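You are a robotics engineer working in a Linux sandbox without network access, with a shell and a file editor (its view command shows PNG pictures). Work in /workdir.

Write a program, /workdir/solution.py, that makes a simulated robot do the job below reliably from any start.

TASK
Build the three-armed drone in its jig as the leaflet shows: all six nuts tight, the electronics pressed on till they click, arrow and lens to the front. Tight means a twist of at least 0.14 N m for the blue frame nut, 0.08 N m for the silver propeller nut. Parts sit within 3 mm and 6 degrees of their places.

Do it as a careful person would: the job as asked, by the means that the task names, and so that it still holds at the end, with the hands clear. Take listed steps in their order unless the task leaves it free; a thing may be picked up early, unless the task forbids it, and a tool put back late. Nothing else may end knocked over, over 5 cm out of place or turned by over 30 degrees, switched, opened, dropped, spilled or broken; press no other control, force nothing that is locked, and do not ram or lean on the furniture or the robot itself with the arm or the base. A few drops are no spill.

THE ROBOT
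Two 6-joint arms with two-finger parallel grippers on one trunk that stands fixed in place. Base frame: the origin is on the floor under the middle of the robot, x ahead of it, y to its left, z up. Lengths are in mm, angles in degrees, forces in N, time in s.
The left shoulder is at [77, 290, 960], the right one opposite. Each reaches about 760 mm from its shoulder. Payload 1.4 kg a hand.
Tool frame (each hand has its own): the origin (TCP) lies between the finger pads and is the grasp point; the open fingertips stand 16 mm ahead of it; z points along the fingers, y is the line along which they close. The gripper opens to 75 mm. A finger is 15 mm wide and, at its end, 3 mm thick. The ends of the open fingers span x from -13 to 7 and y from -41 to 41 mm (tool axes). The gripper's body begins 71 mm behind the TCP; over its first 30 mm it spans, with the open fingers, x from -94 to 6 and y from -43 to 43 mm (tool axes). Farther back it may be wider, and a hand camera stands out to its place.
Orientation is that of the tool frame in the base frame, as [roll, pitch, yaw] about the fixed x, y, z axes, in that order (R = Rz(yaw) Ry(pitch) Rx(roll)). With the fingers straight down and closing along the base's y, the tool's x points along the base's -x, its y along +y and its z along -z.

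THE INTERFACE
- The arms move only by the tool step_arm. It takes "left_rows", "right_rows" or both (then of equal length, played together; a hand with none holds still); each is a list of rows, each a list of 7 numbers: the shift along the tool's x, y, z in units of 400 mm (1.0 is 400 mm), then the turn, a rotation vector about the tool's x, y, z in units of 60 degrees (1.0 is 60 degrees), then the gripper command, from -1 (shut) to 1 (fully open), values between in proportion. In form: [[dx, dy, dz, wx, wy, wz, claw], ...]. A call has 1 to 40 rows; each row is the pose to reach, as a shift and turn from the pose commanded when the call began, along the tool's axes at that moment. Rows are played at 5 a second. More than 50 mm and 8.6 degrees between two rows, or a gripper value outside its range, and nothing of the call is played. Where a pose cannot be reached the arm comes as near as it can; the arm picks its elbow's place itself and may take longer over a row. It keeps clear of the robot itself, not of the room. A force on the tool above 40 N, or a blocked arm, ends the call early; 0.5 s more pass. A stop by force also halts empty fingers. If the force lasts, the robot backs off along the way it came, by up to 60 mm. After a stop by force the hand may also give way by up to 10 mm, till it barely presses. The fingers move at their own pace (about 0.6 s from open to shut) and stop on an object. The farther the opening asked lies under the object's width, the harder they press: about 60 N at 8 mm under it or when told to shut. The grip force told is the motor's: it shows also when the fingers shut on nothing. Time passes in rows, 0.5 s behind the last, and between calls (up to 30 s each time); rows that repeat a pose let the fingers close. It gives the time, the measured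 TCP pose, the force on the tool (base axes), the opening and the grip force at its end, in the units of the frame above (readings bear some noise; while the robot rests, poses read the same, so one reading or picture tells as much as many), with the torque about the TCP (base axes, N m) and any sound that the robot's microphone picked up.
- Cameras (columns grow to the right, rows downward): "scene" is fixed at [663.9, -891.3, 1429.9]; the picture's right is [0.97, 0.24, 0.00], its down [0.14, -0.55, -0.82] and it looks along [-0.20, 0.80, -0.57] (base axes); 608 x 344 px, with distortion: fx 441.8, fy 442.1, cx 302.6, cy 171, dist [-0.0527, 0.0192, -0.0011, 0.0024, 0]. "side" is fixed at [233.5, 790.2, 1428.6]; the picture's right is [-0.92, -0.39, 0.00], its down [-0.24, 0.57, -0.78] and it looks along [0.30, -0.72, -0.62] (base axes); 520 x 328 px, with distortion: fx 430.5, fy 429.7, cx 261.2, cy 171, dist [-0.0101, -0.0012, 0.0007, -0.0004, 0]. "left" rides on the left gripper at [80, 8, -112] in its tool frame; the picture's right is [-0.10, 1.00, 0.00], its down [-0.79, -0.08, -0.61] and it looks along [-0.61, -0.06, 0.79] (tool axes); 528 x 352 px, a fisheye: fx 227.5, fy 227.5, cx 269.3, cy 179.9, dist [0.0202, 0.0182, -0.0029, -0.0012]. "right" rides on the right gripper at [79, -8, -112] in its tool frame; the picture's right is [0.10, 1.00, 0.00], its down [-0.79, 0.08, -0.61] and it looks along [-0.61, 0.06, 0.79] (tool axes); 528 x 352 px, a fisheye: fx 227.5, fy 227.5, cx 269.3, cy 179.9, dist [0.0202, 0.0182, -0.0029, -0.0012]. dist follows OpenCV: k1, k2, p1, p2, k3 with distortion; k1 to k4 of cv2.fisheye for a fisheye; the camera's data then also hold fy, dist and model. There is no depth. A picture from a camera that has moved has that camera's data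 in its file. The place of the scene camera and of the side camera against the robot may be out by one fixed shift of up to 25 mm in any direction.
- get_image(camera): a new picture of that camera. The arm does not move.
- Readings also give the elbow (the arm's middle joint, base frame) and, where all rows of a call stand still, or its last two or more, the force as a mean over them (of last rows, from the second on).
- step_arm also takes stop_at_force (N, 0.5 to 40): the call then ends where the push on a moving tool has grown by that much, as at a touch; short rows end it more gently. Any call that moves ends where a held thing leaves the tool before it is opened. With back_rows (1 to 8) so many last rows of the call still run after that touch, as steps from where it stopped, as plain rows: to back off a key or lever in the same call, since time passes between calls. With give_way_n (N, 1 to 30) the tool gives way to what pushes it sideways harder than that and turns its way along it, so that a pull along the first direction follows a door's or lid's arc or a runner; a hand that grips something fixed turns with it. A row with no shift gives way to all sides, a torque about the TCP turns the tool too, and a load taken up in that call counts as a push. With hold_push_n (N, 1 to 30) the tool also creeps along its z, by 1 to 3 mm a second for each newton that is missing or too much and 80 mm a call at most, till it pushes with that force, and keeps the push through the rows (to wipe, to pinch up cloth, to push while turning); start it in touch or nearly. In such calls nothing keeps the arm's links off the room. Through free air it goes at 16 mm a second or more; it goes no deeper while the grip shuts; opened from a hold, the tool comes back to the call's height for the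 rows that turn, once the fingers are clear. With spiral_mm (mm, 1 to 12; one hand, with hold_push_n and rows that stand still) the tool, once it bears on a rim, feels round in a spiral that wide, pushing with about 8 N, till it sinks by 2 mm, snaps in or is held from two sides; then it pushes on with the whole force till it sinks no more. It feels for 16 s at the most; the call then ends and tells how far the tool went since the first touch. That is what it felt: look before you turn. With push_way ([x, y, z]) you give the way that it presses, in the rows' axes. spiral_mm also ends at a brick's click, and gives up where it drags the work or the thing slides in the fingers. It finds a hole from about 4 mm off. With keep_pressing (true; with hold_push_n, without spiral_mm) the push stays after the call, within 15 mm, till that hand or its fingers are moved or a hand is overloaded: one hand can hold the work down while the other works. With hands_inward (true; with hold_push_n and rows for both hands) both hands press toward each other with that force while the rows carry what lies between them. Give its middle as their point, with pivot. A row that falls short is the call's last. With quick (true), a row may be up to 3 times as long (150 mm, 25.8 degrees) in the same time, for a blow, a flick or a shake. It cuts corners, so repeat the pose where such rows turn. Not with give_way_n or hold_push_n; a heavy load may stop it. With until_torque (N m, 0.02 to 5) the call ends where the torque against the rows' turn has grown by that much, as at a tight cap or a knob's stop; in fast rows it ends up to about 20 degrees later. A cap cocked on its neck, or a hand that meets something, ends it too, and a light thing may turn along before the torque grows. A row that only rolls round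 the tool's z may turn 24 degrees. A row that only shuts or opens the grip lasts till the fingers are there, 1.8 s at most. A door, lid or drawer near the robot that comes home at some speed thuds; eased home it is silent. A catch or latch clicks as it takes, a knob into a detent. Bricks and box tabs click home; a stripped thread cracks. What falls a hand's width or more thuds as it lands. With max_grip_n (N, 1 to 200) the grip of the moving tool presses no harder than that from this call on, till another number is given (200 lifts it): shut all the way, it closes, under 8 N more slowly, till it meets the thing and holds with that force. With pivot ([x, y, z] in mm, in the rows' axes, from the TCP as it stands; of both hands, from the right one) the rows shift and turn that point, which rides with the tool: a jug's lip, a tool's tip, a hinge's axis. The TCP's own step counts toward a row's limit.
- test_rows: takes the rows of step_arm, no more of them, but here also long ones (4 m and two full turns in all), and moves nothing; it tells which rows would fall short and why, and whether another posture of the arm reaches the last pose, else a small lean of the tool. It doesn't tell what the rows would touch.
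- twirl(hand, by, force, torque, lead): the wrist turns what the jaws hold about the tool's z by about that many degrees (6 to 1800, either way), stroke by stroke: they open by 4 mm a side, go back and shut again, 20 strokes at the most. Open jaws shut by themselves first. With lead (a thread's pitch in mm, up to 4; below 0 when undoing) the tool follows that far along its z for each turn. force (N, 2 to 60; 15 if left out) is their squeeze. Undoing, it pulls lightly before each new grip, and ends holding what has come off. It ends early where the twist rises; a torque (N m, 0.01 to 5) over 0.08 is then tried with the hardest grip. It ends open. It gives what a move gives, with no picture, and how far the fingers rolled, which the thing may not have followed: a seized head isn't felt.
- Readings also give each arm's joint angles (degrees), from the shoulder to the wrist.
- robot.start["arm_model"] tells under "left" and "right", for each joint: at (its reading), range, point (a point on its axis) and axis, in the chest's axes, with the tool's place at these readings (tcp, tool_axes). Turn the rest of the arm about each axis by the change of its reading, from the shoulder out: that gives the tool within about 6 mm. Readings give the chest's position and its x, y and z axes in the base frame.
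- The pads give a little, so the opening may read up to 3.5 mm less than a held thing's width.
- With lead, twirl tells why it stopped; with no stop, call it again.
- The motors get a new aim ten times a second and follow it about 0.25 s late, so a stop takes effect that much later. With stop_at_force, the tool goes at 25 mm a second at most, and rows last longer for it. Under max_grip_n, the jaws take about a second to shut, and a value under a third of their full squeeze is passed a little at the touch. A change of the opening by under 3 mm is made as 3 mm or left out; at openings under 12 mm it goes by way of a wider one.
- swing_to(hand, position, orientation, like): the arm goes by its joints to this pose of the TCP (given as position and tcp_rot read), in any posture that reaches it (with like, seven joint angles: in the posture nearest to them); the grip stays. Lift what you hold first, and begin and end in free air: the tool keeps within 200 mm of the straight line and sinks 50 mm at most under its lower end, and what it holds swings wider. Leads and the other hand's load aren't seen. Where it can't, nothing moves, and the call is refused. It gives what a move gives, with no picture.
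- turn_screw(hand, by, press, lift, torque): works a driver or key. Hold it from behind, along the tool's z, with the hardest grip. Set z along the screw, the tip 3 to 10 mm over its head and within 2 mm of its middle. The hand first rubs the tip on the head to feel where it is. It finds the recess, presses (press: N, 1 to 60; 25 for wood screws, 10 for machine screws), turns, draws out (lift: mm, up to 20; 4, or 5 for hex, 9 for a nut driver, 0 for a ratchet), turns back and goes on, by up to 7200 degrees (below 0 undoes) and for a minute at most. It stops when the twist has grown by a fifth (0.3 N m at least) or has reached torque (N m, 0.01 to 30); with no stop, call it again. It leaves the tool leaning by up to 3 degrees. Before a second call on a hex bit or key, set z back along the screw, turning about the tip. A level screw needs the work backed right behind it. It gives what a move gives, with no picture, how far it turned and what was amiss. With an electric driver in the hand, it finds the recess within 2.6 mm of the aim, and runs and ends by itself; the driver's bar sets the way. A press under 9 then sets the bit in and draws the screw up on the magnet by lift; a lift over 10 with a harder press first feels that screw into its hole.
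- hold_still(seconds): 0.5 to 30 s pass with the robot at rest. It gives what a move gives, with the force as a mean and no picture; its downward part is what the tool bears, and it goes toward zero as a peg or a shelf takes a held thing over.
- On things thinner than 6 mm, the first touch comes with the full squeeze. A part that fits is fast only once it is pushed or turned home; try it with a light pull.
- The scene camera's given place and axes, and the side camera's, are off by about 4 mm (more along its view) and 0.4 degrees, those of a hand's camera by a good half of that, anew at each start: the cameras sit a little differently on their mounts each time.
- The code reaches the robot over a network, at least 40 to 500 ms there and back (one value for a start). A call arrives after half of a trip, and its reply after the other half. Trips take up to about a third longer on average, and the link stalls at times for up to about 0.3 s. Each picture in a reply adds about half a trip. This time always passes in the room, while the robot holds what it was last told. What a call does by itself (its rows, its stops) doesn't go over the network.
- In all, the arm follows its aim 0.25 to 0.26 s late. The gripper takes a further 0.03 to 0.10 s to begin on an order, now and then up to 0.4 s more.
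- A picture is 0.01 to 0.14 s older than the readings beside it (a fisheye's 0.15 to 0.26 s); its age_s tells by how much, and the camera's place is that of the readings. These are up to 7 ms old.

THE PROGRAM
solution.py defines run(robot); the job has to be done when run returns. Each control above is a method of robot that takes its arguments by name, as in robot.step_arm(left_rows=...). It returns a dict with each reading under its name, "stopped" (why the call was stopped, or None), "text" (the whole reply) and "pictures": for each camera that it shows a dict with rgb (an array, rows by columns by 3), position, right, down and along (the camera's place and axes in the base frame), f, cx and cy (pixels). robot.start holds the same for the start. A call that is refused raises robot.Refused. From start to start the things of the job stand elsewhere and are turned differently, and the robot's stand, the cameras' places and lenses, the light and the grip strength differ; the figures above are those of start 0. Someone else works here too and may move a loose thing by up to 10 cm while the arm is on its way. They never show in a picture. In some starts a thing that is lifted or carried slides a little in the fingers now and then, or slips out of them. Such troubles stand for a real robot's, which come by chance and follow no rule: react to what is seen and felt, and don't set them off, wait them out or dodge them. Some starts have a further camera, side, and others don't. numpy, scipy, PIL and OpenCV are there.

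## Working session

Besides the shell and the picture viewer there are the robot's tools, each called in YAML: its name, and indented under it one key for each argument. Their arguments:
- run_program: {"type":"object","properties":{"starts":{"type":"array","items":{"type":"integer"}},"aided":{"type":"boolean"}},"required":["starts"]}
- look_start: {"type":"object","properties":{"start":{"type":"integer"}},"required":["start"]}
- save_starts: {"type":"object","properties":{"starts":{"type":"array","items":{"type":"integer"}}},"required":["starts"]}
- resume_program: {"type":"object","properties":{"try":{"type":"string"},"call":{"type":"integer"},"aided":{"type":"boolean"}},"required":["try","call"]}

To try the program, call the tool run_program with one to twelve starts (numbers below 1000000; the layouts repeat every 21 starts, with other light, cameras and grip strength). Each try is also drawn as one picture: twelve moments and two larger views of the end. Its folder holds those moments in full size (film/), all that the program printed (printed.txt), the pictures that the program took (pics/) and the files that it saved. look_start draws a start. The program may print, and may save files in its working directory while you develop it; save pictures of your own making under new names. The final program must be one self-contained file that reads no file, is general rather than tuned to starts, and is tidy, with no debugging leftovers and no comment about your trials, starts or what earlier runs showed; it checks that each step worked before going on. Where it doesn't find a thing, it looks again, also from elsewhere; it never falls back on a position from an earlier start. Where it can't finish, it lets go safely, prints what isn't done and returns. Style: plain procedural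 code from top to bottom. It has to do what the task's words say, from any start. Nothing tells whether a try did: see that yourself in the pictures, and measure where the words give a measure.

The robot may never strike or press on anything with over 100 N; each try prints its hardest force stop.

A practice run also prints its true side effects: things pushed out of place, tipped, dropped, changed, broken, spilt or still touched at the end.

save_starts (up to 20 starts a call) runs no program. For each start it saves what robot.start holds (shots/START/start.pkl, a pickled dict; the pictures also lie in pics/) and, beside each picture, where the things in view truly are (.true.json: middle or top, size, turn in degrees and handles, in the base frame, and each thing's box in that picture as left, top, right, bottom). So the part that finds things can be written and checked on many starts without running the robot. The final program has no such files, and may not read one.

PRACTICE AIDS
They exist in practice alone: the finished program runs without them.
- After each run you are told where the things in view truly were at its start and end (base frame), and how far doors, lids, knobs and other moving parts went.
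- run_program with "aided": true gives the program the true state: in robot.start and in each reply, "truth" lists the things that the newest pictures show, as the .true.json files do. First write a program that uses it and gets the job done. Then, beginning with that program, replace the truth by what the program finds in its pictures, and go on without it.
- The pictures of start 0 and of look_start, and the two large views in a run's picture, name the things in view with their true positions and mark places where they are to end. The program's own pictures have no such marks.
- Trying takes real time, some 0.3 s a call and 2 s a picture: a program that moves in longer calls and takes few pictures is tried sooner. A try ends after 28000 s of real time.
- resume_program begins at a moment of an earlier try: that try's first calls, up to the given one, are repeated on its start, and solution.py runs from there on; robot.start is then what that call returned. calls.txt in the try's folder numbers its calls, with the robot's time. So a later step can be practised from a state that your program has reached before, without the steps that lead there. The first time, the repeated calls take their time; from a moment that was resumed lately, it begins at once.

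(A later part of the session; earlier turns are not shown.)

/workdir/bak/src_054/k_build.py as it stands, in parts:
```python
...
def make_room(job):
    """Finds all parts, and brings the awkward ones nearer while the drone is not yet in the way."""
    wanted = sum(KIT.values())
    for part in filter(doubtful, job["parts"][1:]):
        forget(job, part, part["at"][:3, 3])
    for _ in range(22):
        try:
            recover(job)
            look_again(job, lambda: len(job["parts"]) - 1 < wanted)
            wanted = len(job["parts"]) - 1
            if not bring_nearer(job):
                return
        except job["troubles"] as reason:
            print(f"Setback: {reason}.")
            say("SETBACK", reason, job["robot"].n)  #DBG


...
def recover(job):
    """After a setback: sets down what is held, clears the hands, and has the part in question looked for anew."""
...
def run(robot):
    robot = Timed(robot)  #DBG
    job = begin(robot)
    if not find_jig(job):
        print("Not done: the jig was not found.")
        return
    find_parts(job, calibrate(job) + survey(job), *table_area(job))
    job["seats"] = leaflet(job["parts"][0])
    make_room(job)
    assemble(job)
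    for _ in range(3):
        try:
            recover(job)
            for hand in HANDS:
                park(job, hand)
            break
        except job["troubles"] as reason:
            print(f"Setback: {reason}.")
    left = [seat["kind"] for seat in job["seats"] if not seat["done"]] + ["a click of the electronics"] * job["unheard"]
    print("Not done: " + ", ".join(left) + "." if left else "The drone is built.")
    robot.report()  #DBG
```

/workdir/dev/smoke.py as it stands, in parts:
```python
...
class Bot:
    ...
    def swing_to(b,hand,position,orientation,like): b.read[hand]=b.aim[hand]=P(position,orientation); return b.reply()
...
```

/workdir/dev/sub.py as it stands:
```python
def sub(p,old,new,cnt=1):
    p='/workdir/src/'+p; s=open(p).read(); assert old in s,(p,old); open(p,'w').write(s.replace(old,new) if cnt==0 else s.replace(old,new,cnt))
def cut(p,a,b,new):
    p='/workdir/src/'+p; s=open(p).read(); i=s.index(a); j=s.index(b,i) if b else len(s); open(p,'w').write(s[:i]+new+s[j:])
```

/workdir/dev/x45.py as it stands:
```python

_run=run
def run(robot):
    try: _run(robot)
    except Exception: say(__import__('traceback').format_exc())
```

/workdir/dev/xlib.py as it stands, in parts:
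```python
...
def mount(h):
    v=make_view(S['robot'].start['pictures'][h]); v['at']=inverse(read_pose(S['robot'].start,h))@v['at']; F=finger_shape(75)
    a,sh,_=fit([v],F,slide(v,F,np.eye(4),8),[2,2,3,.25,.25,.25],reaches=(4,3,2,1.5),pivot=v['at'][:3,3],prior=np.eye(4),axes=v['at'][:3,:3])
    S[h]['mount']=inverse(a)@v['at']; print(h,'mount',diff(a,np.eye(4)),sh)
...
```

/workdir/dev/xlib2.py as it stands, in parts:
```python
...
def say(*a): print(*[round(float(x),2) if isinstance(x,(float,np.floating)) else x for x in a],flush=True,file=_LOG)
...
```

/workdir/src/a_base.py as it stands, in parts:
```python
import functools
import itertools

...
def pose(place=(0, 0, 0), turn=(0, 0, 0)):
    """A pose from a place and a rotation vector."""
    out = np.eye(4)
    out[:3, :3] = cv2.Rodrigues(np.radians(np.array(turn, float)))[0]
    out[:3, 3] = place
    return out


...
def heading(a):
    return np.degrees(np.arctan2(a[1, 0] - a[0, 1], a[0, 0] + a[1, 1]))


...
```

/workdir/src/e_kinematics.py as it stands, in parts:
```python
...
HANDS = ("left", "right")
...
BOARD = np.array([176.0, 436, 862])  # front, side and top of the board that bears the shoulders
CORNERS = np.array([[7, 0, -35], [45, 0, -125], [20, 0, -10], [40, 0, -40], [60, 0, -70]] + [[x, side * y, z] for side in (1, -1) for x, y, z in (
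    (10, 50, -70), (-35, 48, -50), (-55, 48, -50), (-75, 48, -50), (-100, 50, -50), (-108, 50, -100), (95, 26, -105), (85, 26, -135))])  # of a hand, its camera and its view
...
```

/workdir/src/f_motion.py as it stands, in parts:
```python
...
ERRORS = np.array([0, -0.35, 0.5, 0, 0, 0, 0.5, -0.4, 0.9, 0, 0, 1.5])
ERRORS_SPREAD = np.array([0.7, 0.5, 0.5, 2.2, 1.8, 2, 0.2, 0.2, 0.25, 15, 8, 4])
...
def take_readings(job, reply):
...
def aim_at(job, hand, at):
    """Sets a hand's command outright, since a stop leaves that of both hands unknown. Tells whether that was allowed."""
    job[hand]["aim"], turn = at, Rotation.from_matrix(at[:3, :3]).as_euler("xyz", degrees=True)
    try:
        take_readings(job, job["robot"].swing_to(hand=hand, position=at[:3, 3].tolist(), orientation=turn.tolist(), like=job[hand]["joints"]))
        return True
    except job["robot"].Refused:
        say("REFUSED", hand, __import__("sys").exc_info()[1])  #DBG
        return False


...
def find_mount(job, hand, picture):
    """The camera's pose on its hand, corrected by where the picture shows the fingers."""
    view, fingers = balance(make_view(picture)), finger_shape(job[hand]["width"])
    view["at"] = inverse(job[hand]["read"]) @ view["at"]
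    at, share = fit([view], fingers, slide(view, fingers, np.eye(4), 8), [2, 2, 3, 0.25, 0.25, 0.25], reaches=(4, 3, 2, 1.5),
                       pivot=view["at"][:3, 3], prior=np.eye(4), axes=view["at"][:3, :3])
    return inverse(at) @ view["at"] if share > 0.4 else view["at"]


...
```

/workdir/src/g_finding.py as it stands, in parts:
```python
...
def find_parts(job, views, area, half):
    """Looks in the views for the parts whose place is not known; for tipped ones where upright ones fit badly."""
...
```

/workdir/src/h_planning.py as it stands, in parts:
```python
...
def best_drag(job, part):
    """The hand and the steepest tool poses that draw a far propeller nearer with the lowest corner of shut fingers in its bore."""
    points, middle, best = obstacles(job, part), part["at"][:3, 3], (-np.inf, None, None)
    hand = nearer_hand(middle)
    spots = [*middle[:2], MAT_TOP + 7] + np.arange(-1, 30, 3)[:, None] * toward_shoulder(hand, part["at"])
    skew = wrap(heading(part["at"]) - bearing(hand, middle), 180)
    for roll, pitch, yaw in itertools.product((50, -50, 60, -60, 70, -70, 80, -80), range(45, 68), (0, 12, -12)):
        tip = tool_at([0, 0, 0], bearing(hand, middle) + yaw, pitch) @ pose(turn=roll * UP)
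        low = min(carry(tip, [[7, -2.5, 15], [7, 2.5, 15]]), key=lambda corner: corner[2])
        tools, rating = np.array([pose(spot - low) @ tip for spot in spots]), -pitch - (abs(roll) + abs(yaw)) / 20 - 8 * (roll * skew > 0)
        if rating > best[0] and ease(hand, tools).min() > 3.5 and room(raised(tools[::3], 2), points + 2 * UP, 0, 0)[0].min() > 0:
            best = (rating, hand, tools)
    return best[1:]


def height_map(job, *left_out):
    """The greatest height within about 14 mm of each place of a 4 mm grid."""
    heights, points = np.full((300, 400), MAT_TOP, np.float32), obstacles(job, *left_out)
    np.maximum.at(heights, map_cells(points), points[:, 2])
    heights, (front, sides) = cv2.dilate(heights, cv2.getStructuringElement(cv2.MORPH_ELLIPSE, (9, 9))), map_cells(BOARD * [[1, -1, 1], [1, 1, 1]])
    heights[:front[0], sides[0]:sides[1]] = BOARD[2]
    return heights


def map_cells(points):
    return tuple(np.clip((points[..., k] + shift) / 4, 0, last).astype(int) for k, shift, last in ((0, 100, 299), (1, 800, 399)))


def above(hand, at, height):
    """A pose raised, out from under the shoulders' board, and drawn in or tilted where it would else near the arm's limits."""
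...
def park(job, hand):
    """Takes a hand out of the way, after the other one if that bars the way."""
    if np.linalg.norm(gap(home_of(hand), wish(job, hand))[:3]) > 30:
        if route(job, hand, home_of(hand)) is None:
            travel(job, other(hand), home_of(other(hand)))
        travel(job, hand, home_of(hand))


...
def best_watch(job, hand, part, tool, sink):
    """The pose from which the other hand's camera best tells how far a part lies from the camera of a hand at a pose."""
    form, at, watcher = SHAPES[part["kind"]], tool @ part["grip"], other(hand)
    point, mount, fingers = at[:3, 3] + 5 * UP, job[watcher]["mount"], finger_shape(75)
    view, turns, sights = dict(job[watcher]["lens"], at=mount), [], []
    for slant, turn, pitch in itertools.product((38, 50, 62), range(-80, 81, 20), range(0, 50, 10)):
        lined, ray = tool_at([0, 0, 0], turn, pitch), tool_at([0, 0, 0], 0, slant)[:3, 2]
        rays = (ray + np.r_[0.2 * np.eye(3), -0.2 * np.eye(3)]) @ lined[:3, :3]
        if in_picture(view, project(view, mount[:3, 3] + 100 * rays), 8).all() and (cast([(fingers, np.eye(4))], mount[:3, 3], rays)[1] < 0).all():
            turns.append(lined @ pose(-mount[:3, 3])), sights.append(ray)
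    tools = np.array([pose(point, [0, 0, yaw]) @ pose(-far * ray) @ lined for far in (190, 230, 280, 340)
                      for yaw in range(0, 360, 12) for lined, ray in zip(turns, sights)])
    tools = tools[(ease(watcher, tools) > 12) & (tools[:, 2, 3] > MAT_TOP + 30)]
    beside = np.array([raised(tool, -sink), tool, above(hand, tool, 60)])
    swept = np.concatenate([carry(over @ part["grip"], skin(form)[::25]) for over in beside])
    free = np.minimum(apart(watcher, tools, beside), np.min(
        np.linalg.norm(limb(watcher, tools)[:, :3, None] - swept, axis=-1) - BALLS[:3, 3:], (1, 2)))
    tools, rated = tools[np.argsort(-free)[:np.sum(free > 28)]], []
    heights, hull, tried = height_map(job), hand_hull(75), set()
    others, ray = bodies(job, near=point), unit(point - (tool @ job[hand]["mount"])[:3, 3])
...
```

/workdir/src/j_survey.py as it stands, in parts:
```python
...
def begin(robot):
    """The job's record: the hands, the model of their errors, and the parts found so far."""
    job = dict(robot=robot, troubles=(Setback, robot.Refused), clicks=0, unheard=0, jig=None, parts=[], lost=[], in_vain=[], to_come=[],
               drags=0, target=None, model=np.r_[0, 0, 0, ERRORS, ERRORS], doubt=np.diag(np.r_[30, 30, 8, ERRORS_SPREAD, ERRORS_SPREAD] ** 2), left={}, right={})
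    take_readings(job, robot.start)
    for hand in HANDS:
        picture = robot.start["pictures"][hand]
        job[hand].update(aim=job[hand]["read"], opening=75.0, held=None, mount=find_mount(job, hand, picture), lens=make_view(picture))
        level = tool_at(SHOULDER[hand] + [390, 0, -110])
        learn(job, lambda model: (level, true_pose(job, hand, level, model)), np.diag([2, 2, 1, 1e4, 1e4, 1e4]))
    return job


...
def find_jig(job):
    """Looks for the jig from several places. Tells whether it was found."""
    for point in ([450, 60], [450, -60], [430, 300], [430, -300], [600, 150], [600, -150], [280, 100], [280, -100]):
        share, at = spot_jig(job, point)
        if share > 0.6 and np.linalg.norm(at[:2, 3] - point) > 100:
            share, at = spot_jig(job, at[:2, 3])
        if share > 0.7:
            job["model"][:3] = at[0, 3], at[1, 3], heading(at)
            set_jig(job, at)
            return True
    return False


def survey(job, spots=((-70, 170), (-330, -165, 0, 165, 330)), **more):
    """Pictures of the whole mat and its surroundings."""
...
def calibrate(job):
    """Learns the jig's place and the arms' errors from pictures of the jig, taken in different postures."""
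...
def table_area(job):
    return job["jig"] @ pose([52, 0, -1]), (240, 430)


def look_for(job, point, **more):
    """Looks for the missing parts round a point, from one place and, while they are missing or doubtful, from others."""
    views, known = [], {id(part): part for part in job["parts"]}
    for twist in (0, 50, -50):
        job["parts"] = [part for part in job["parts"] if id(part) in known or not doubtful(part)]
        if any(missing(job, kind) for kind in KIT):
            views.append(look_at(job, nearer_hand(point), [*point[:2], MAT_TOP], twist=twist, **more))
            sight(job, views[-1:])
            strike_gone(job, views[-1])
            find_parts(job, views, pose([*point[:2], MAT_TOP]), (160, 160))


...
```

```bash
cd /workdir; cat > /tmp/e1.py <<'EOF'
exec(open('/workdir/dev/sub.py').read())
sub('a_base.py','import functools\n','''"""Builds the three-armed drone in its jig.

Every part is modelled by convex solids, found by its colours and located by fitting its edges to the hands' pictures.
The same pictures teach the errors of the arms' readings. Each step of the leaflet is checked by sight, by a click or
by the twist reached, and is tried again after a setback.
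"""

import functools
''')
sub('j_survey.py','''    job = dict(robot=robot, troubles=(Setback, robot.Refused), clicks=0, unheard=0, jig=None, parts=[], lost=[], in_vain=[], to_come=[],
               drags=0, target=None, model=np.r_[0, 0, 0, ERRORS, ERRORS], doubt=np.diag(np.r_[30, 30, 8, ERRORS_SPREAD, ERRORS_SPREAD] ** 2), left={}, right={})
''','''    job = dict(robot=robot, left={}, right={}, jig=None, parts=[], lost=[], in_vain=[], to_come=[], target=None,
               clicks=0, unheard=0, drags=0, troubles=(Setback, robot.Refused, ValueError, IndexError),
               model=np.r_[0, 0, 0, ERRORS, ERRORS], doubt=np.diag(np.r_[0, 0, 0, ERRORS_SPREAD, ERRORS_SPREAD] ** 2))
''')
sub('j_survey.py','''            job["model"][:3] = at[0, 3], at[1, 3], heading(at)
''','''            job["model"][:3], job["doubt"][:3, :3] = (*at[:2, 3], heading(at)), np.diag([30, 30, 8]) ** 2
''')
sub('j_survey.py','''def look_for(job, point, **more):''','''def look_round(job):
    """Finds the jig, and the parts that show from above. Tells whether the jig was found."""
    for _ in range(3):
        try:
            if find_jig(job):
                find_parts(job, calibrate(job) + survey(job), *table_area(job))
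                return True
        except job["troubles"] as reason:
            print(f"Setback: {reason}.")
            say("SETBACK", reason, __import__("traceback").format_exc())  #DBG
    return False


def look_for(job, point, **more):''')
sub('k_build.py','''    if not find_jig(job):
        print("Not done: the jig was not found.")
        return
    find_parts(job, calibrate(job) + survey(job), *table_area(job))
''','''    if not look_round(job):
        print("Not done: the jig was not found, so nothing is built.")
        return
''')
sub('k_build.py','''            say("SETBACK", reason, job["robot"].n)  #DBG
''','''            say("SETBACK", reason, job["robot"].n, "" if isinstance(reason, Setback) else __import__("traceback").format_exc())  #DBG
''',0)
cut('k_build.py','''    for _ in range(3):
        try:
            recover(job)
            for hand in HANDS:''','''    left = [seat''','''    stand_clear(job)
''')
sub('k_build.py','''def run(robot):''','''def stand_clear(job):
    """Sets down whatever is still held, and takes both hands away from the work."""
    for _ in range(3):
        try:
            recover(job)
            for hand in HANDS:
                park(job, hand)
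            return
        except job["troubles"] as reason:
            print(f"Setback: {reason}.")


def run(robot):''')
cut('e_kinematics.py','CORNERS = ','LEARNT','''# Outer points of a hand, its camera and its view, in the tool's axes.
CORNERS = np.array([[7, 0, -35], [45, 0, -125], [20, 0, -10], [40, 0, -40], [60, 0, -70]] + [
    [x, side * y, z] for side in (1, -1) for x, y, z in (
        (10, 50, -70), (-35, 48, -50), (-55, 48, -50), (-75, 48, -50), (-100, 50, -50), (-108, 50, -100),
        (95, 26, -105), (85, 26, -135))])
''')
sub('f_motion.py','''reaches=(4, 3, 2, 1.5),
                       pivot''','''reaches=(4, 3, 2, 1.5),
                    pivot''')
sub('h_planning.py','''    heights, (front, sides) = cv2.dilate(heights, cv2.getStructuringElement(cv2.MORPH_ELLIPSE, (9, 9))), map_cells(BOARD * [[1, -1, 1], [1, 1, 1]])
''','''    heights = cv2.dilate(heights, cv2.getStructuringElement(cv2.MORPH_ELLIPSE, (9, 9)))
    front, sides = map_cells(BOARD * [[1, -1, 1], [1, 1, 1]])
''')
sub('h_planning.py','''            turns.append(lined @ pose(-mount[:3, 3])), sights.append(ray)
''','''            turns.append(lined @ pose(-mount[:3, 3]))
            sights.append(ray)
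''')
sub('h_planning.py','''        tools, rating = np.array([pose(spot - low) @ tip for spot in spots]), -pitch''','''        tools = np.array([pose(spot - low) @ tip for spot in spots])
        rating = -pitch''')
sub('f_motion.py','''    job[hand]["aim"], turn = at, Rotation.from_matrix(at[:3, :3]).as_euler("xyz", degrees=True)
    try:
        take_readings(job, job["robot"].swing_to(hand=hand, position=at[:3, 3].tolist(), orientation=turn.tolist(), like=job[hand]["joints"]))
        return True
    except job["robot"].Refused:''','''    robot, turn = job["robot"], Rotation.from_matrix(at[:3, :3]).as_euler("xyz", degrees=True).tolist()
    job[hand]["aim"] = at
    try:
        reply = robot.swing_to(hand=hand, position=at[:3, 3].tolist(), orientation=turn, like=job[hand]["joints"])
        take_readings(job, reply)
        return True
    except robot.Refused:''')
EOF
python /tmp/e1.py; ./mk.sh; python dev/lint.py; timeout 500 python dev/smoke.py 039_start0 130 2>&1 | tail -20; ./mk.sh dev/x45.py
```

```text
unused: ['finish', 'json', 'of', 'only', 'opening_moves', 'resume', 'run', 'take_up_auto', 'tipped_shape', 'tr', 'truth_parts']
Setback: the arm is not where it was.
smoke ok
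```

run_program:
  starts: [42,43,44,46,47,54,55,56,72,92,164,165]
  aided: true

```text
start 42: the program ran to its end; ended at 3191 s after 1331 calls; force stops 0; side effects: none; picture: runs/055_start42/film.png
truly, at the start (base frame, mm): motor arm middle [349.0, -254.0, 764.0], turned -105.0 degrees; orange propeller middle [556.0, -216.0, 746.0], turned 111.0 degrees; motor arm middle [423.0, -230.0, 764.0], turned -88.0 degrees; orange propeller middle [608.0, -314.0, 746.0], turned -2.0 degrees; motor arm middle [469.0, -222.0, 764.0], turned -90.0 degrees; orange propeller middle [489.0, -362.0, 744.0], turned -12.0 degrees; upper frame plate middle [711.0, 297.0, 760.0], turned -105.0 degrees; blue frame nut middle [425.0, 155.0, 748.0], turned -6.0 degrees; blue frame nut middle [338.0, 118.0, 748.0], turned -95.0 degrees; blue frame nut middle [363.0, 173.0, 748.0], turned -94.0 degrees; silver propeller nut middle [536.0, -98.0, 751.0], turned -99.0 degrees; silver propeller nut middle [568.0, -138.0, 751.0], turned 36.0 degrees; silver propeller nut middle [678.0, 97.0, 751.0], turned 160.0 degrees; flight controller middle [410.0, 349.0, 749.0], turned 18.0 degrees; flight battery middle [443.0, 225.0, 751.0], turned -77.0 degrees; nose camera middle [348.0, -105.0, 752.0], turned 141.0 degrees
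truly, at the end (base frame, mm): motor arm middle [477.0, 100.0, 795.0], turned 88.0 degrees; orange propeller middle [477.0, -101.0, 804.0], turned -135.0 degrees; motor arm middle [571.0, 24.0, 795.0], turned -1.0 degrees; orange propeller middle [620.0, 23.0, 804.0], turned 113.0 degrees; motor arm middle [476.0, -51.0, 795.0], turned -88.0 degrees; orange propeller middle [479.0, 150.0, 804.0], turned 63.0 degrees; upper frame plate middle [468.0, 24.0, 801.0], turned -91.0 degrees; blue frame nut middle [474.0, -19.0, 792.0], turned -151.0 degrees; blue frame nut middle [539.0, 24.0, 792.0], turned -97.0 degrees; blue frame nut middle [475.0, 69.0, 792.0], turned -177.0 degrees; silver propeller nut middle [479.0, 150.0, 818.0], turned -69.0 degrees; silver propeller nut middle [477.0, -102.0, 818.0], turned 82.0 degrees; silver propeller nut middle [621.0, 23.0, 818.0], turned 148.0 degrees; flight controller middle [477.0, 24.0, 793.0], turned -90.0 degrees; flight battery middle [433.0, 25.0, 795.0], turned -91.0 degrees; nose camera middle [394.0, 31.0, 797.0], turned -90.0 degrees
Setback: the arm does not go onto its seat.
Setback: the fingers lost the frame nut.
Setback: the fingers stop on something beside the frame nut, tipped by (0, 90, 0).
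Setback: the fingers stop on something beside the frame nut, tipped by (0, 90, 0).
Setback: the fingers stop on something beside the frame nut, tipped by (0, 90, 0).
Setback: the fingers stop on something beside the frame nut, tipped by (0, 90, 0).
The drone is built.

start 43: the program ran to its end; ended at 2768 s after 1138 calls; force stops 0; side effects: none; picture: runs/055_start43/film.png
truly, at the start (base frame, mm): motor arm middle [329.0, -199.0, 764.0], turned -82.0 degrees; orange propeller middle [506.0, -125.0, 746.0], turned -166.0 degrees; motor arm middle [395.0, -236.0, 764.0], turned -101.0 degrees; orange propeller middle [575.0, -191.0, 746.0], turned -20.0 degrees; motor arm middle [479.0, -223.0, 764.0], turned -83.0 degrees; orange propeller middle [513.0, -356.0, 745.0], turned 150.0 degrees; upper frame plate middle [428.0, 351.0, 764.0], turned 23.0 degrees; blue frame nut middle [327.0, 198.0, 748.0], turned -113.0 degrees; blue frame nut middle [329.0, 30.0, 748.0], turned -68.0 degrees; blue frame nut middle [388.0, 122.0, 748.0], turned -108.0 degrees; silver propeller nut middle [580.0, -58.0, 751.0], turned -80.0 degrees; silver propeller nut middle [608.0, -101.0, 751.0], turned -21.0 degrees; silver propeller nut middle [668.0, 4.0, 751.0], turned -54.0 degrees; flight controller middle [554.0, 268.0, 749.0], turned -74.0 degrees; flight battery middle [572.0, 165.0, 751.0], turned -56.0 degrees; nose camera middle [355.0, -49.0, 752.0], turned 174.0 degrees
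truly, at the end (base frame, mm): motor arm middle [570.0, 24.0, 795.0], turned -1.0 degrees; orange propeller middle [477.0, 150.0, 804.0], turned 44.0 degrees; motor arm middle [476.0, 100.0, 795.0], turned 89.0 degrees; orange propeller middle [620.0, 24.0, 804.0], turned 129.0 degrees; motor arm middle [475.0, -51.0, 795.0], turned -89.0 degrees; orange propeller middle [476.0, -102.0, 804.0], turned -135.0 degrees; upper frame plate middle [468.0, 24.0, 801.0], turned -90.0 degrees; blue frame nut middle [475.0, 69.0, 792.0], turned 64.0 degrees; blue frame nut middle [539.0, 24.0, 792.0], turned -57.0 degrees; blue frame nut middle [474.0, -19.0, 792.0], turned 160.0 degrees; silver propeller nut middle [476.0, -102.0, 818.0], turned -140.0 degrees; silver propeller nut middle [620.0, 24.0, 818.0], turned -25.0 degrees; silver propeller nut middle [477.0, 150.0, 818.0], turned -5.0 degrees; flight controller middle [477.0, 24.0, 793.0], turned -91.0 degrees; flight battery middle [433.0, 25.0, 795.0], turned -91.0 degrees; nose camera middle [394.0, 31.0, 797.0], turned -91.0 degrees
Setback: something near the propeller has been moved.
The drone is built.

start 44: the program ran to its end; ended at 2642 s after 1084 calls; force stops 0; side effects: none; picture: runs/055_start44/film.png
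truly, at the start (base frame, mm): motor arm middle [342.0, -163.0, 764.0], turned -89.0 degrees; orange propeller middle [517.0, -132.0, 746.0], turned -171.0 degrees; motor arm middle [407.0, -227.0, 764.0], turned -90.0 degrees; orange propeller middle [424.0, -345.0, 746.0], turned -21.0 degrees; motor arm middle [532.0, -231.0, 764.0], turned -75.0 degrees; orange propeller middle [687.0, -94.0, 746.0], turned 47.0 degrees; upper frame plate middle [428.0, 247.0, 764.0], turned -2.0 degrees; blue frame nut middle [383.0, 99.0, 748.0], turned -58.0 degrees; blue frame nut middle [317.0, 142.0, 748.0], turned -95.0 degrees; blue frame nut middle [352.0, -4.0, 748.0], turned -77.0 degrees; silver propeller nut middle [586.0, -25.0, 751.0], turned -84.0 degrees; silver propeller nut middle [546.0, -63.0, 751.0], turned -124.0 degrees; silver propeller nut middle [610.0, -114.0, 751.0], turned -92.0 degrees; flight controller middle [616.0, 340.0, 749.0], turned -139.0 degrees; flight battery middle [659.0, 129.0, 751.0], turned -133.0 degrees; nose camera middle [532.0, 136.0, 752.0], turned -163.0 degrees
truly, at the end (base frame, mm): motor arm middle [571.0, 24.0, 795.0], turned -1.0 degrees; orange propeller middle [477.0, 150.0, 804.0], turned -137.0 degrees; motor arm middle [474.0, -51.0, 795.0], turned -91.0 degrees; orange propeller middle [474.0, -101.0, 804.0], turned 122.0 degrees; motor arm middle [477.0, 100.0, 795.0], turned 89.0 degrees; orange propeller middle [621.0, 23.0, 804.0], turned -49.0 degrees; upper frame plate middle [468.0, 24.0, 801.0], turned -91.0 degrees; blue frame nut middle [476.0, 69.0, 792.0], turned -161.0 degrees; blue frame nut middle [539.0, 24.0, 792.0], turned -80.0 degrees; blue frame nut middle [475.0, -19.0, 792.0],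 turned -133.0 degrees; silver propeller nut middle [474.0, -101.0, 818.0], turned -100.0 degrees; silver propeller nut middle [477.0, 150.0, 818.0], turned 88.0 degrees; silver propeller nut middle [621.0, 22.0, 818.0], turned -92.0 degrees; flight controller middle [477.0, 24.0, 793.0], turned -90.0 degrees; flight battery middle [433.0, 25.0, 795.0], turned 89.0 degrees; nose camera middle [394.0, 31.0, 797.0], turned -91.0 degrees
The drone is built.

start 46: the program ran to its end; ended at 2174 s after 1009 calls; force stops 0; side effects: none; picture: runs/055_start46/film.png
truly, at the start (base frame, mm): motor arm middle [337.0, -318.0, 764.0], turned -106.0 degrees; orange propeller middle [671.0, -255.0, 746.0], turned -139.0 degrees; motor arm middle [406.0, -285.0, 764.0], turned -91.0 degrees; orange propeller middle [742.0, -330.0, 744.0], turned 12.0 degrees; motor arm middle [463.0, -323.0, 764.0], turned -84.0 degrees; orange propeller middle [520.0, -276.0, 746.0], turned 105.0 degrees; upper frame plate middle [407.0, 200.0, 766.0], turned -46.0 degrees; blue frame nut middle [387.0, 74.0, 748.0], turned 141.0 degrees; blue frame nut middle [325.0, 38.0, 748.0], turned -83.0 degrees; blue frame nut middle [373.0, -82.0, 748.0], turned -26.0 degrees; silver propeller nut middle [599.0, -130.0, 751.0], turned -105.0 degrees; silver propeller nut middle [575.0, -212.0, 751.0], turned -91.0 degrees; silver propeller nut middle [542.0, -165.0, 751.0], turned 99.0 degrees; flight controller middle [618.0, 36.0, 749.0], turned -86.0 degrees; flight battery middle [590.0, 168.0, 751.0], turned 148.0 degrees; nose camera middle [470.0, -423.0, 752.0], turned 71.0 degrees
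truly, at the end (base frame, mm): motor arm middle [565.0, -94.0, 795.0], turned 1.0 degrees; orange propeller middle [671.0, -255.0, 746.0], turned -139.0 degrees; motor arm middle [470.0, -171.0, 795.0], turned -89.0 degrees; orange propeller middle [742.0, -330.0, 744.0], turned 12.0 degrees; motor arm middle [469.0, -19.0, 795.0], turned 90.0 degrees; orange propeller middle [336.0, -81.0, 746.0], turned -61.0 degrees; upper frame plate middle [462.0, -95.0, 801.0], turned -90.0 degrees; blue frame nut middle [469.0, -139.0, 792.0], turned 29.0 degrees; blue frame nut middle [468.0, -51.0, 792.0], turned -92.0 degrees; blue frame nut middle [533.0, -94.0, 792.0], turned -128.0 degrees; silver propeller nut middle [397.0, 1.0, 751.0], turned -135.0 degrees; silver propeller nut middle [395.0, 40.0, 751.0], turned -61.0 degrees; silver propeller nut middle [354.0, -159.0, 751.0], turned 173.0 degrees; flight controller middle [471.0, -95.0, 793.0], turned -90.0 degrees; flight battery middle [427.0, -95.0, 795.0], turned 89.0 degrees; nose camera middle [388.0, -89.0, 797.0], turned -91.0 degrees
Setback: the fingers stop on something beside the frame nut.
Setback: the camera has come off.
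Setback: the camera has come off.
Setback: no way to reach the camera.
Setback: no way to reach the camera.
Setback: no way to reach the camera.
Setback: no way to reach the camera.
Setback: no way to reach the camera.
Setback: no way to reach the camera.
Setback: no way to reach the camera.
Setback: no way to reach the camera.
Not done: camera, receiver, antenna, GPS, propeller, propeller, propeller, propeller nut, propeller nut, propeller nut.

start 47: the program ran to its end; ended at 3161 s after 1091 calls; force stops 0; side effects: none; picture: runs/055_start47/film.png
truly, at the start (base frame, mm): motor arm middle [341.0, -192.0, 764.0], turned -95.0 degrees; orange propeller middle [698.0, -22.0, 746.0], turned 149.0 degrees; motor arm middle [427.0, -256.0, 764.0], turned -86.0 degrees; orange propeller middle [556.0, -315.0, 746.0], turned -118.0 degrees; motor arm middle [484.0, -236.0, 764.0], turned 93.0 degrees; orange propeller middle [665.0, -188.0, 746.0], turned 4.0 degrees; upper frame plate middle [402.0, 331.0, 766.0], turned -23.0 degrees; blue frame nut middle [371.0, 153.0, 748.0], turned -96.0 degrees; blue frame nut middle [330.0, 96.0, 748.0], turned -170.0 degrees; blue frame nut middle [359.0, 51.0, 748.0], turned -85.0 degrees; silver propeller nut middle [577.0, -60.0, 751.0], turned -7.0 degrees; silver propeller nut middle [574.0, -105.0, 751.0], turned -117.0 degrees; silver propeller nut middle [661.0, 49.0, 751.0], turned -81.0 degrees; flight controller middle [328.0, -66.0, 749.0], turned -177.0 degrees; flight battery middle [678.0, 121.0, 751.0], turned 168.0 degrees; nose camera middle [410.0, -151.0, 752.0], turned 77.0 degrees
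truly, at the end (base frame, mm): motor arm middle [571.0, 24.0, 795.0], turned -1.0 degrees; orange propeller middle [477.0, 150.0, 804.0], turned -137.0 degrees; motor arm middle [476.0, -51.0, 795.0], turned -88.0 degrees; orange propeller middle [478.0, -101.0, 804.0], turned -137.0 degrees; motor arm middle [476.0, 100.0, 795.0], turned 89.0 degrees; orange propeller middle [621.0, 23.0, 804.0], turned -47.0 degrees; upper frame plate middle [468.0, 24.0, 801.0], turned -90.0 degrees; blue frame nut middle [475.0, -19.0, 792.0], turned -178.0 degrees; blue frame nut middle [476.0, 69.0, 792.0], turned 27.0 degrees; blue frame nut middle [539.0, 24.0, 792.0], turned 175.0 degrees; silver propeller nut middle [621.0, 23.0, 818.0], turned 9.0 degrees; silver propeller nut middle [478.0, -101.0, 818.0], turned -86.0 degrees; silver propeller nut middle [477.0, 150.0, 818.0], turned -64.0 degrees; flight controller middle [477.0, 24.0, 793.0], turned -91.0 degrees; flight battery middle [433.0, 24.0, 795.0], turned 89.0 degrees; nose camera middle [394.0, 31.0, 797.0], turned -90.0 degrees
The drone is built.

start 54: the program ran to its end; ended at 3194 s after 1054 calls; force stops 0; side effects: none; picture: runs/055_start54/film.png
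truly, at the start (base frame, mm): motor arm middle [348.0, -227.0, 764.0], turned -104.0 degrees; orange propeller middle [339.0, -93.0, 746.0], turned 3.0 degrees; motor arm middle [412.0, -218.0, 764.0], turned -88.0 degrees; orange propeller middle [639.0, -129.0, 746.0], turned 87.0 degrees; motor arm middle [555.0, -246.0, 764.0], turned -72.0 degrees; orange propeller middle [529.0, -364.0, 744.0], turned 169.0 degrees; upper frame plate middle [427.0, 290.0, 768.0], turned -7.0 degrees; blue frame nut middle [362.0, 173.0, 748.0], turned 130.0 degrees; blue frame nut middle [414.0, 130.0, 748.0], turned -65.0 degrees; blue frame nut middle [378.0, 49.0, 748.0], turned -64.0 degrees; silver propeller nut middle [548.0, -86.0, 751.0], turned -52.0 degrees; silver propeller nut middle [613.0, -39.0, 751.0], turned -145.0 degrees; silver propeller nut middle [668.0, 52.0, 751.0], turned 150.0 degrees; flight controller middle [603.0, 193.0, 749.0], turned -69.0 degrees; flight battery middle [360.0, -28.0, 751.0], turned -20.0 degrees; nose camera middle [324.0, 248.0, 752.0], turned -51.0 degrees
truly, at the end (base frame, mm): motor arm middle [571.0, 23.0, 795.0], turned -1.0 degrees; orange propeller middle [477.0, 150.0, 804.0], turned 44.0 degrees; motor arm middle [476.0, -51.0, 795.0], turned -88.0 degrees; orange propeller middle [621.0, 22.0, 804.0], turned 115.0 degrees; motor arm middle [477.0, 100.0, 795.0], turned 89.0 degrees; orange propeller middle [479.0, -101.0, 804.0], turned -128.0 degrees; upper frame plate middle [468.0, 25.0, 801.0], turned -90.0 degrees; blue frame nut middle [476.0, 69.0, 792.0], turned -75.0 degrees; blue frame nut middle [475.0, -19.0, 792.0], turned 163.0 degrees; blue frame nut middle [539.0, 24.0, 792.0], turned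 -118.0 degrees; silver propeller nut middle [478.0, 150.0, 818.0], turned -69.0 degrees; silver propeller nut middle [621.0, 22.0, 818.0], turned -60.0 degrees; silver propeller nut middle [478.0, -101.0, 818.0], turned 168.0 degrees; flight controller middle [477.0, 25.0, 793.0], turned -91.0 degrees; flight battery middle [433.0, 25.0, 795.0], turned 90.0 degrees; nose camera middle [394.0, 31.0, 797.0], turned -90.0 degrees
Setback: the propeller nut is not where it was.
Setback: the propeller nut is not where it was.
The drone is built.

start 55: the program ran to its end; ended at 2613 s after 1061 calls; force stops 0; side effects: none; picture: runs/055_start55/film.png
truly, at the start (base frame, mm): motor arm middle [328.0, -279.0, 764.0], turned -83.0 degrees; orange propeller middle [441.0, -214.0, 746.0], turned 1.0 degrees; motor arm middle [407.0, -306.0, 764.0], turned -77.0 degrees; orange propeller middle [700.0, -328.0, 745.0], turned 27.0 degrees; motor arm middle [532.0, -285.0, 764.0], turned -92.0 degrees; orange propeller middle [522.0, -468.0, 744.0], turned 170.0 degrees; upper frame plate middle [519.0, 273.0, 760.0], turned 25.0 degrees; blue frame nut middle [382.0, 5.0, 748.0], turned -44.0 degrees; blue frame nut middle [383.0, -93.0, 748.0], turned -96.0 degrees; blue frame nut middle [338.0, -1.0, 748.0], turned -108.0 degrees; silver propeller nut middle [613.0, -141.0, 751.0], turned -70.0 degrees; silver propeller nut middle [590.0, -263.0, 751.0], turned -121.0 degrees; silver propeller nut middle [650.0, -124.0, 751.0], turned 106.0 degrees; flight controller middle [699.0, -41.0, 749.0], turned -40.0 degrees; flight battery middle [550.0, 122.0, 751.0], turned -48.0 degrees; nose camera middle [340.0, -136.0, 752.0], turned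 1.0 degrees
truly, at the end (base frame, mm): motor arm middle [571.0, -76.0, 795.0], turned -1.0 degrees; orange propeller middle [474.0, 51.0, 804.0], turned 162.0 degrees; motor arm middle [475.0, 1.0, 795.0], turned 91.0 degrees; orange propeller middle [621.0, -77.0, 804.0], turned 178.0 degrees; motor arm middle [475.0, -151.0, 795.0], turned -89.0 degrees; orange propeller middle [476.0, -200.0, 804.0], turned -137.0 degrees; upper frame plate middle [468.0, -75.0, 801.0], turned -91.0 degrees; blue frame nut middle [474.0, -119.0, 792.0], turned 130.0 degrees; blue frame nut middle [539.0, -76.0, 792.0], turned 86.0 degrees; blue frame nut middle [475.0, -31.0, 792.0], turned -113.0 degrees; silver propeller nut middle [621.0, -78.0, 818.0], turned -87.0 degrees; silver propeller nut middle [474.0, 51.0, 818.0], turned -87.0 degrees; silver propeller nut middle [476.0, -201.0, 818.0], turned -148.0 degrees; flight controller middle [477.0, -75.0, 793.0], turned -90.0 degrees; flight battery middle [433.0, -75.0, 795.0], turned -91.0 degrees; nose camera middle [394.0, -68.0, 797.0], turned -91.0 degrees
The drone is built.

start 56: the program ran to its end; ended at 3096 s after 1110 calls; force stops 0; side effects: none; picture: runs/055_start56/film.png
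truly, at the start (base frame, mm): motor arm middle [339.0, -146.0, 764.0], turned -107.0 degrees; orange propeller middle [431.0, -346.0, 746.0], turned 158.0 degrees; motor arm middle [404.0, -226.0, 764.0], turned -88.0 degrees; orange propeller middle [564.0, -170.0, 746.0], turned -166.0 degrees; motor arm middle [473.0, -204.0, 764.0], turned -93.0 degrees; orange propeller middle [680.0, 92.0, 746.0], turned 111.0 degrees; upper frame plate middle [515.0, 336.0, 765.0], turned -4.0 degrees; blue frame nut middle [342.0, 170.0, 748.0], turned -112.0 degrees; blue frame nut middle [390.0, 147.0, 748.0], turned 54.0 degrees; blue frame nut middle [356.0, -53.0, 748.0], turned -78.0 degrees; silver propeller nut middle [536.0, -105.0, 751.0], turned -73.0 degrees; silver propeller nut middle [647.0, -105.0, 751.0], turned -68.0 degrees; silver propeller nut middle [656.0, -63.0, 751.0], turned -77.0 degrees; flight controller middle [655.0, -194.0, 749.0], turned 117.0 degrees; flight battery middle [678.0, 224.0, 751.0], turned 105.0 degrees; nose camera middle [705.0, -63.0, 750.0], turned -37.0 degrees
truly, at the end (base frame, mm): motor arm middle [475.0, -51.0, 795.0], turned -90.0 degrees; orange propeller middle [476.0, -101.0, 804.0], turned -61.0 degrees; motor arm middle [476.0, 100.0, 795.0], turned 89.0 degrees; orange propeller middle [477.0, 150.0, 804.0], turned -135.0 degrees; motor arm middle [571.0, 23.0, 795.0], turned -1.0 degrees; orange propeller middle [620.0, 22.0, 804.0], turned -48.0 degrees; upper frame plate middle [468.0, 24.0, 801.0], turned -90.0 degrees; blue frame nut middle [476.0, 69.0, 792.0], turned 74.0 degrees; blue frame nut middle [539.0, 24.0, 792.0], turned -44.0 degrees; blue frame nut middle [475.0, -19.0, 792.0],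 turned -34.0 degrees; silver propeller nut middle [477.0, 150.0, 818.0], turned 28.0 degrees; silver propeller nut middle [621.0, 22.0, 818.0], turned -68.0 degrees; silver propeller nut middle [476.0, -102.0, 818.0], turned -76.0 degrees; flight controller middle [477.0, 24.0, 793.0], turned -90.0 degrees; flight battery middle [433.0, 24.0, 795.0], turned 89.0 degrees; nose camera middle [394.0, 31.0, 797.0], turned -91.0 degrees
Setback: the arm slipped out of the fingers.
The drone is built.

start 72: the program ran to its end; ended at 2752 s after 1120 calls; force stops 0; side effects: none; picture: runs/055_start72/film.png
truly, at the start (base frame, mm): motor arm middle [330.0, -243.0, 764.0], turned -98.0 degrees; orange propeller middle [690.0, 20.0, 746.0], turned 77.0 degrees; motor arm middle [404.0, -283.0, 764.0], turned -97.0 degrees; orange propeller middle [422.0, -424.0, 746.0], turned -3.0 degrees; motor arm middle [475.0, -274.0, 764.0], turned -76.0 degrees; orange propeller middle [609.0, -264.0, 746.0], turned 44.0 degrees; upper frame plate middle [433.0, 240.0, 768.0], turned -90.0 degrees; blue frame nut middle [380.0, 116.0, 748.0], turned 117.0 degrees; blue frame nut middle [350.0, -22.0, 748.0], turned -71.0 degrees; blue frame nut middle [392.0, 57.0, 748.0], turned -102.0 degrees; silver propeller nut middle [552.0, -141.0, 751.0], turned 19.0 degrees; silver propeller nut middle [588.0, -169.0, 751.0], turned -75.0 degrees; silver propeller nut middle [620.0, -131.0, 751.0], turned -56.0 degrees; flight controller middle [602.0, 51.0, 749.0], turned -86.0 degrees; flight battery middle [717.0, 289.0, 750.0], turned 58.0 degrees; nose camera middle [532.0, 82.0, 752.0], turned -114.0 degrees
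truly, at the end (base frame, mm): motor arm middle [571.0, -26.0, 795.0], turned -1.0 degrees; orange propeller middle [477.0, 100.0, 804.0], turned 151.0 degrees; motor arm middle [476.0, -101.0, 795.0], turned -89.0 degrees; orange propeller middle [477.0, -151.0, 804.0], turned -143.0 degrees; motor arm middle [476.0, 50.0, 795.0], turned 89.0 degrees; orange propeller middle [621.0, -27.0, 804.0], turned 10.0 degrees; upper frame plate middle [468.0, -26.0, 801.0], turned -90.0 degrees; blue frame nut middle [475.0, -69.0, 792.0], turned 104.0 degrees; blue frame nut middle [539.0, -25.0, 792.0], turned -170.0 degrees; blue frame nut middle [475.0, 19.0, 792.0], turned 159.0 degrees; silver propeller nut middle [477.0, 101.0, 818.0], turned 132.0 degrees; silver propeller nut middle [477.0, -151.0, 818.0], turned -59.0 degrees; silver propeller nut middle [621.0, -28.0, 818.0], turned -71.0 degrees; flight controller middle [477.0, -26.0, 793.0], turned -89.0 degrees; flight battery middle [433.0, -25.0, 795.0], turned 90.0 degrees; nose camera middle [394.0, -19.0, 797.0], turned -90.0 degrees
The drone is built.

start 92: the program ran to its end; ended at 2325 s after 1040 calls; force stops 0; side effects: none; picture: runs/055_start92/film.png
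truly, at the start (base frame, mm): motor arm middle [491.0, -201.0, 764.0], turned -38.0 degrees; orange propeller middle [674.0, -184.0, 744.0], turned 84.0 degrees; motor arm middle [557.0, -174.0, 764.0], turned -46.0 degrees; orange propeller middle [698.0, 43.0, 746.0], turned -53.0 degrees; motor arm middle [579.0, -98.0, 764.0], turned -54.0 degrees; orange propeller middle [391.0, -86.0, 746.0], turned 90.0 degrees; upper frame plate middle [264.0, 424.0, 760.0], turned -49.0 degrees; blue frame nut middle [181.0, 111.0, 748.0], turned -44.0 degrees; blue frame nut middle [303.0, 3.0, 748.0], turned -65.0 degrees; blue frame nut middle [261.0, -23.0, 748.0], turned -13.0 degrees; silver propeller nut middle [523.0, 26.0, 751.0], turned -44.0 degrees; silver propeller nut middle [579.0, -7.0, 751.0], turned -42.0 degrees; silver propeller nut middle [595.0, 135.0, 751.0], turned -77.0 degrees; flight controller middle [431.0, 197.0, 749.0], turned -127.0 degrees; flight battery middle [397.0, 269.0, 751.0], turned 0.0 degrees; nose camera middle [252.0, 126.0, 752.0], turned -87.0 degrees
truly, at the end (base frame, mm): motor arm middle [443.0, 18.0, 795.0], turned -45.0 degrees; orange propeller middle [478.0, -18.0, 804.0], turned 90.0 degrees; motor arm middle [336.0, 125.0, 795.0], turned 134.0 degrees; orange propeller middle [493.0, 173.0, 804.0], turned -1.0 degrees; motor arm middle [457.0, 138.0, 795.0], turned 45.0 degrees; orange propeller middle [302.0, 162.0, 804.0], turned 88.0 degrees; upper frame plate middle [384.0, 66.0, 801.0], turned -46.0 degrees; blue frame nut middle [420.0, 40.0, 792.0], turned 157.0 degrees; blue frame nut middle [435.0, 116.0, 792.0], turned 8.0 degrees; blue frame nut middle [358.0, 102.0, 792.0], turned -87.0 degrees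; silver propeller nut middle [478.0, -17.0, 818.0], turned 38.0 degrees; silver propeller nut middle [302.0, 162.0, 818.0], turned 14.0 degrees; silver propeller nut middle [493.0, 173.0, 818.0], turned -18.0 degrees; flight controller middle [391.0, 73.0, 793.0], turned -45.0 degrees; flight battery middle [359.0, 42.0, 795.0], turned -46.0 degrees; nose camera middle [327.0, 19.0, 797.0], turned -45.0 degrees
Setback: something near the arm has been moved.
Setback: the propeller nut slipped out of the fingers.
The drone is built.

start 164: the program ran to its end; ended at 3460 s after 1301 calls; force stops 0; side effects: none; picture: runs/055_start164/film.png
truly, at the start (base frame, mm): motor arm middle [375.0, -192.0, 764.0], turned -97.0 degrees; orange propeller middle [736.0, -125.0, 746.0], turned 179.0 degrees; motor arm middle [444.0, -150.0, 764.0], turned -85.0 degrees; orange propeller middle [619.0, -250.0, 746.0], turned -121.0 degrees; motor arm middle [541.0, -218.0, 764.0], turned -96.0 degrees; orange propeller middle [747.0, -12.0, 746.0], turned 68.0 degrees; upper frame plate middle [498.0, 390.0, 765.0], turned 133.0 degrees; blue frame nut middle [386.0, 240.0, 748.0], turned -110.0 degrees; blue frame nut middle [475.0, 182.0, 748.0], turned -77.0 degrees; blue frame nut middle [457.0, 227.0, 748.0], turned -169.0 degrees; silver propeller nut middle [587.0, -17.0, 751.0], turned -65.0 degrees; silver propeller nut middle [511.0, -89.0, 751.0], turned -83.0 degrees; silver propeller nut middle [644.0, 9.0, 751.0], turned -55.0 degrees; flight controller middle [594.0, -86.0, 749.0], turned -170.0 degrees; flight battery middle [646.0, 290.0, 751.0], turned -120.0 degrees; nose camera middle [384.0, 74.0, 752.0], turned 117.0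 degrees
truly, at the end (base frame, mm): motor arm middle [621.0, 72.0, 795.0], turned -3.0 degrees; orange propeller middle [520.0, -51.0, 804.0], turned -18.0 degrees; motor arm middle [522.0, 0.0, 795.0], turned -93.0 degrees; orange propeller middle [528.0, 201.0, 804.0], turned -72.0 degrees; motor arm middle [527.0, 150.0, 795.0], turned 88.0 degrees; orange propeller middle [671.0, 70.0, 804.0], turned -37.0 degrees; upper frame plate middle [518.0, 74.0, 801.0], turned -91.0 degrees; blue frame nut middle [525.0, 119.0, 792.0], turned 70.0 degrees; blue frame nut middle [524.0, 31.0, 792.0], turned -154.0 degrees; blue frame nut middle [589.0, 74.0, 792.0], turned 96.0 degrees; silver propeller nut middle [528.0, 201.0, 818.0], turned -4.0 degrees; silver propeller nut middle [671.0, 69.0, 818.0], turned 118.0 degrees; silver propeller nut middle [519.0, -51.0, 818.0], turned -117.0 degrees; flight controller middle [527.0, 74.0, 793.0], turned -91.0 degrees; flight battery middle [483.0, 75.0, 795.0], turned -90.0 degrees; nose camera middle [444.0, 81.0, 797.0], turned -91.0 degrees
Setback: something near the receiver has been moved.
The drone is built.

start 165: the program ran to its end; ended at 1031 s after 441 calls; force stops 0; side effects: none; picture: runs/055_start165/film.png
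truly, at the start (base frame, mm): motor arm middle [461.0, 86.0, 764.0], turned -32.0 degrees; orange propeller middle [659.0, 272.0, 746.0], turned -41.0 degrees; motor arm middle [557.0, 104.0, 764.0], turned -46.0 degrees; orange propeller middle [802.0, 248.0, 746.0], turned 152.0 degrees; motor arm middle [629.0, 195.0, 764.0], turned -18.0 degrees; orange propeller middle [705.0, 93.0, 746.0], turned -143.0 degrees; upper frame plate middle [122.0, 518.0, 760.0], turned 151.0 degrees; blue frame nut middle [246.0, 357.0, 748.0], turned -16.0 degrees; blue frame nut middle [331.0, 184.0, 748.0], turned -59.0 degrees; blue frame nut middle [266.0, 279.0, 748.0], turned -71.0 degrees; silver propeller nut middle [473.0, 435.0, 751.0], turned -40.0 degrees; silver propeller nut middle [551.0, 366.0, 751.0], turned -48.0 degrees; silver propeller nut middle [565.0, 451.0, 751.0], turned -25.0 degrees; flight controller middle [295.0, 337.0, 749.0], turned 148.0 degrees; flight battery middle [340.0, 524.0, 751.0], turned 53.0 degrees; nose camera middle [353.0, 232.0, 752.0], turned 73.0 degrees
truly, at the end (base frame, mm): motor arm middle [477.0, 263.0, 795.0], turned -46.0 degrees; orange propeller middle [659.0, 272.0, 746.0], turned -41.0 degrees; motor arm middle [372.0, 372.0, 795.0], turned 134.0 degrees; orange propeller middle [429.0, 597.0, 746.0], turned 151.0 degrees; motor arm middle [493.0, 385.0, 795.0], turned 45.0 degrees; orange propeller middle [695.0, 90.0, 746.0], turned -67.0 degrees; upper frame plate middle [122.0, 518.0, 760.0], turned 151.0 degrees; blue frame nut middle [246.0, 357.0, 748.0], turned -16.0 degrees; blue frame nut middle [331.0, 184.0, 748.0], turned -59.0 degrees; blue frame nut middle [266.0, 279.0, 748.0], turned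 -71.0 degrees; silver propeller nut middle [443.0, 441.0, 751.0], turned -100.0 degrees; silver propeller nut middle [400.0, 567.0, 751.0], turned 72.0 degrees; silver propeller nut middle [457.0, 481.0, 751.0], turned -102.0 degrees; flight controller middle [295.0, 337.0, 749.0], turned 148.0 degrees; flight battery middle [340.0, 524.0, 751.0], turned 53.0 degrees; nose camera middle [401.0, 202.0, 752.0], turned 165.0 degrees
Setback: the fingers did not close on the arm.
Setback: the fingers did not close on the arm.
Setback: something near the plate has been moved.
Setback: something near the plate has been moved.
Setback: something near the plate has been moved.
Setback: something near the plate has been moved.
Setback: something near the plate has been moved.
Setback: something near the plate has been moved.
Setback: something near the plate has been moved.
Setback: something near the plate has been moved.
Setback: something near the plate has been moved.
Setback: something near the plate has been moved.
Not done: plate, frame nut, frame nut, frame nut, battery, controller, camera, receiver, antenna, GPS, propeller, propeller, propeller, propeller nut, propeller nut, propeller nut.
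```

```bash
cd /workdir; cp -r src bak/src_055; grep -n "SETBACK\|CHECK\|TOP PRESS\|^PLAN\|click" runs/055_start46/log.txt | tail -42 | cut -c1-200
```

```text
528:PLAN frame nut left -4.3 True (0, 0, 48, 5.5) [538.23 -75.74]
625:PLAN battery left 1.24 True (0, 270, 28, 5.5) [431.81 -75.39]
667:CHECK battery 0.65 [ 0.11  0.06 -0.94 -1.58  0.49  0.33]
670:PLAN controller right -0.19 True (0, 0, 10, 2.5) [476.64 -75.5 ]
701:CHECK controller 0.94 [ 0.38 -0.22 -0.38 -0.93  0.04  0.02]
704:PLAN camera right 5.4 False (0, 180, 0, 7.5) [ 349.8  -115.22]
716:PLAN camera right 3.4 True (0, 0, 10, 5.5) [397.87 -68.53]
753:CHECK camera 0.59 [ 0.09 -0.37 -0.16  0.07  1.23 -0.94]
756:PLAN receiver left -13.48 False (0, 180, 54, 2.5) [413.25  39.5 ]
771:PLAN receiver right -0.8 True (0, 0, 20, 2.5) [513.15 -61.21]
926:CHECK receiver 0.49 [-0.72  0.83 -0.54  0.89 -0.62 -0.67]
929:CHECK receiver 0.48 [-0.94  1.17 -1.01  0.59 -0.32 -0.28]
930:TOP PRESS right
949:CHECK receiver 0.59 [-0.27 -0.2  -1.86  0.44 -0.27  0.17]
950:TOP PRESS right
982:CHECK camera 0 [0. 0. 0. 0. 0. 0.]
986:CHECK camera 0.89 [ 0.03  1.04 -3.27 -0.58  0.64 -0.7 ]
990:CHECK camera 0.89 [ 0.03  1.04 -3.27 -0.58  0.64 -0.7 ]
994:CHECK camera 0.89 [ 0.03  1.04 -3.27 -0.58  0.64 -0.7 ]
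996:SETBACK the camera has come off 832 
997:PLAN camera right 3.4 True (0, 0, 10, 5.5) [397.92 -69.65]
1111:CHECK camera 0.52 [ 2.57  0.81 -0.04  0.18  0.57  2.06]
1117:CHECK receiver 0.57 [-0.48  0.45  0.46 -0.74 -4.07 -0.03]
1118:TOP PRESS right
1151:CHECK receiver 0.51 [-0.56 -2.09 -0.91  0.71 -0.02  0.09]
1152:TOP PRESS right
1184:CHECK camera 0 [0. 0. 0. 0. 0. 0.]
1188:CHECK camera 0.12 [-0.36 -0.43 -0.02  0.   -0.59  0.33]
1192:CHECK camera 0.12 [-0.36 -0.43 -0.02  0.   -0.59  0.33]
1196:CHECK camera 0.12 [-0.36 -0.43 -0.02  0.   -0.59  0.33]
1198:SETBACK the camera has come off 932 
1242:PLAN propeller right 3.31 False (0, 180, 0, 5.5) [332.42 -80.61]
1265:PLAN propeller nut right 2.2 False (0, 270, 20, 5.5) [393.31  39.51]
1288:PLAN propeller nut right 3.4 False (0, 0, 10, 5.5) [ 352.64 -160.36]
1313:SETBACK no way to reach the camera 1008 
1314:SETBACK no way to reach the camera 1008 
1315:SETBACK no way to reach the camera 1008 
1316:SETBACK no way to reach the camera 1008 
1317:SETBACK no way to reach the camera 1008 
1318:SETBACK no way to reach the camera 1008 
1319:SETBACK no way to reach the camera 1008 
1320:SETBACK no way to reach the camera 1008 
```

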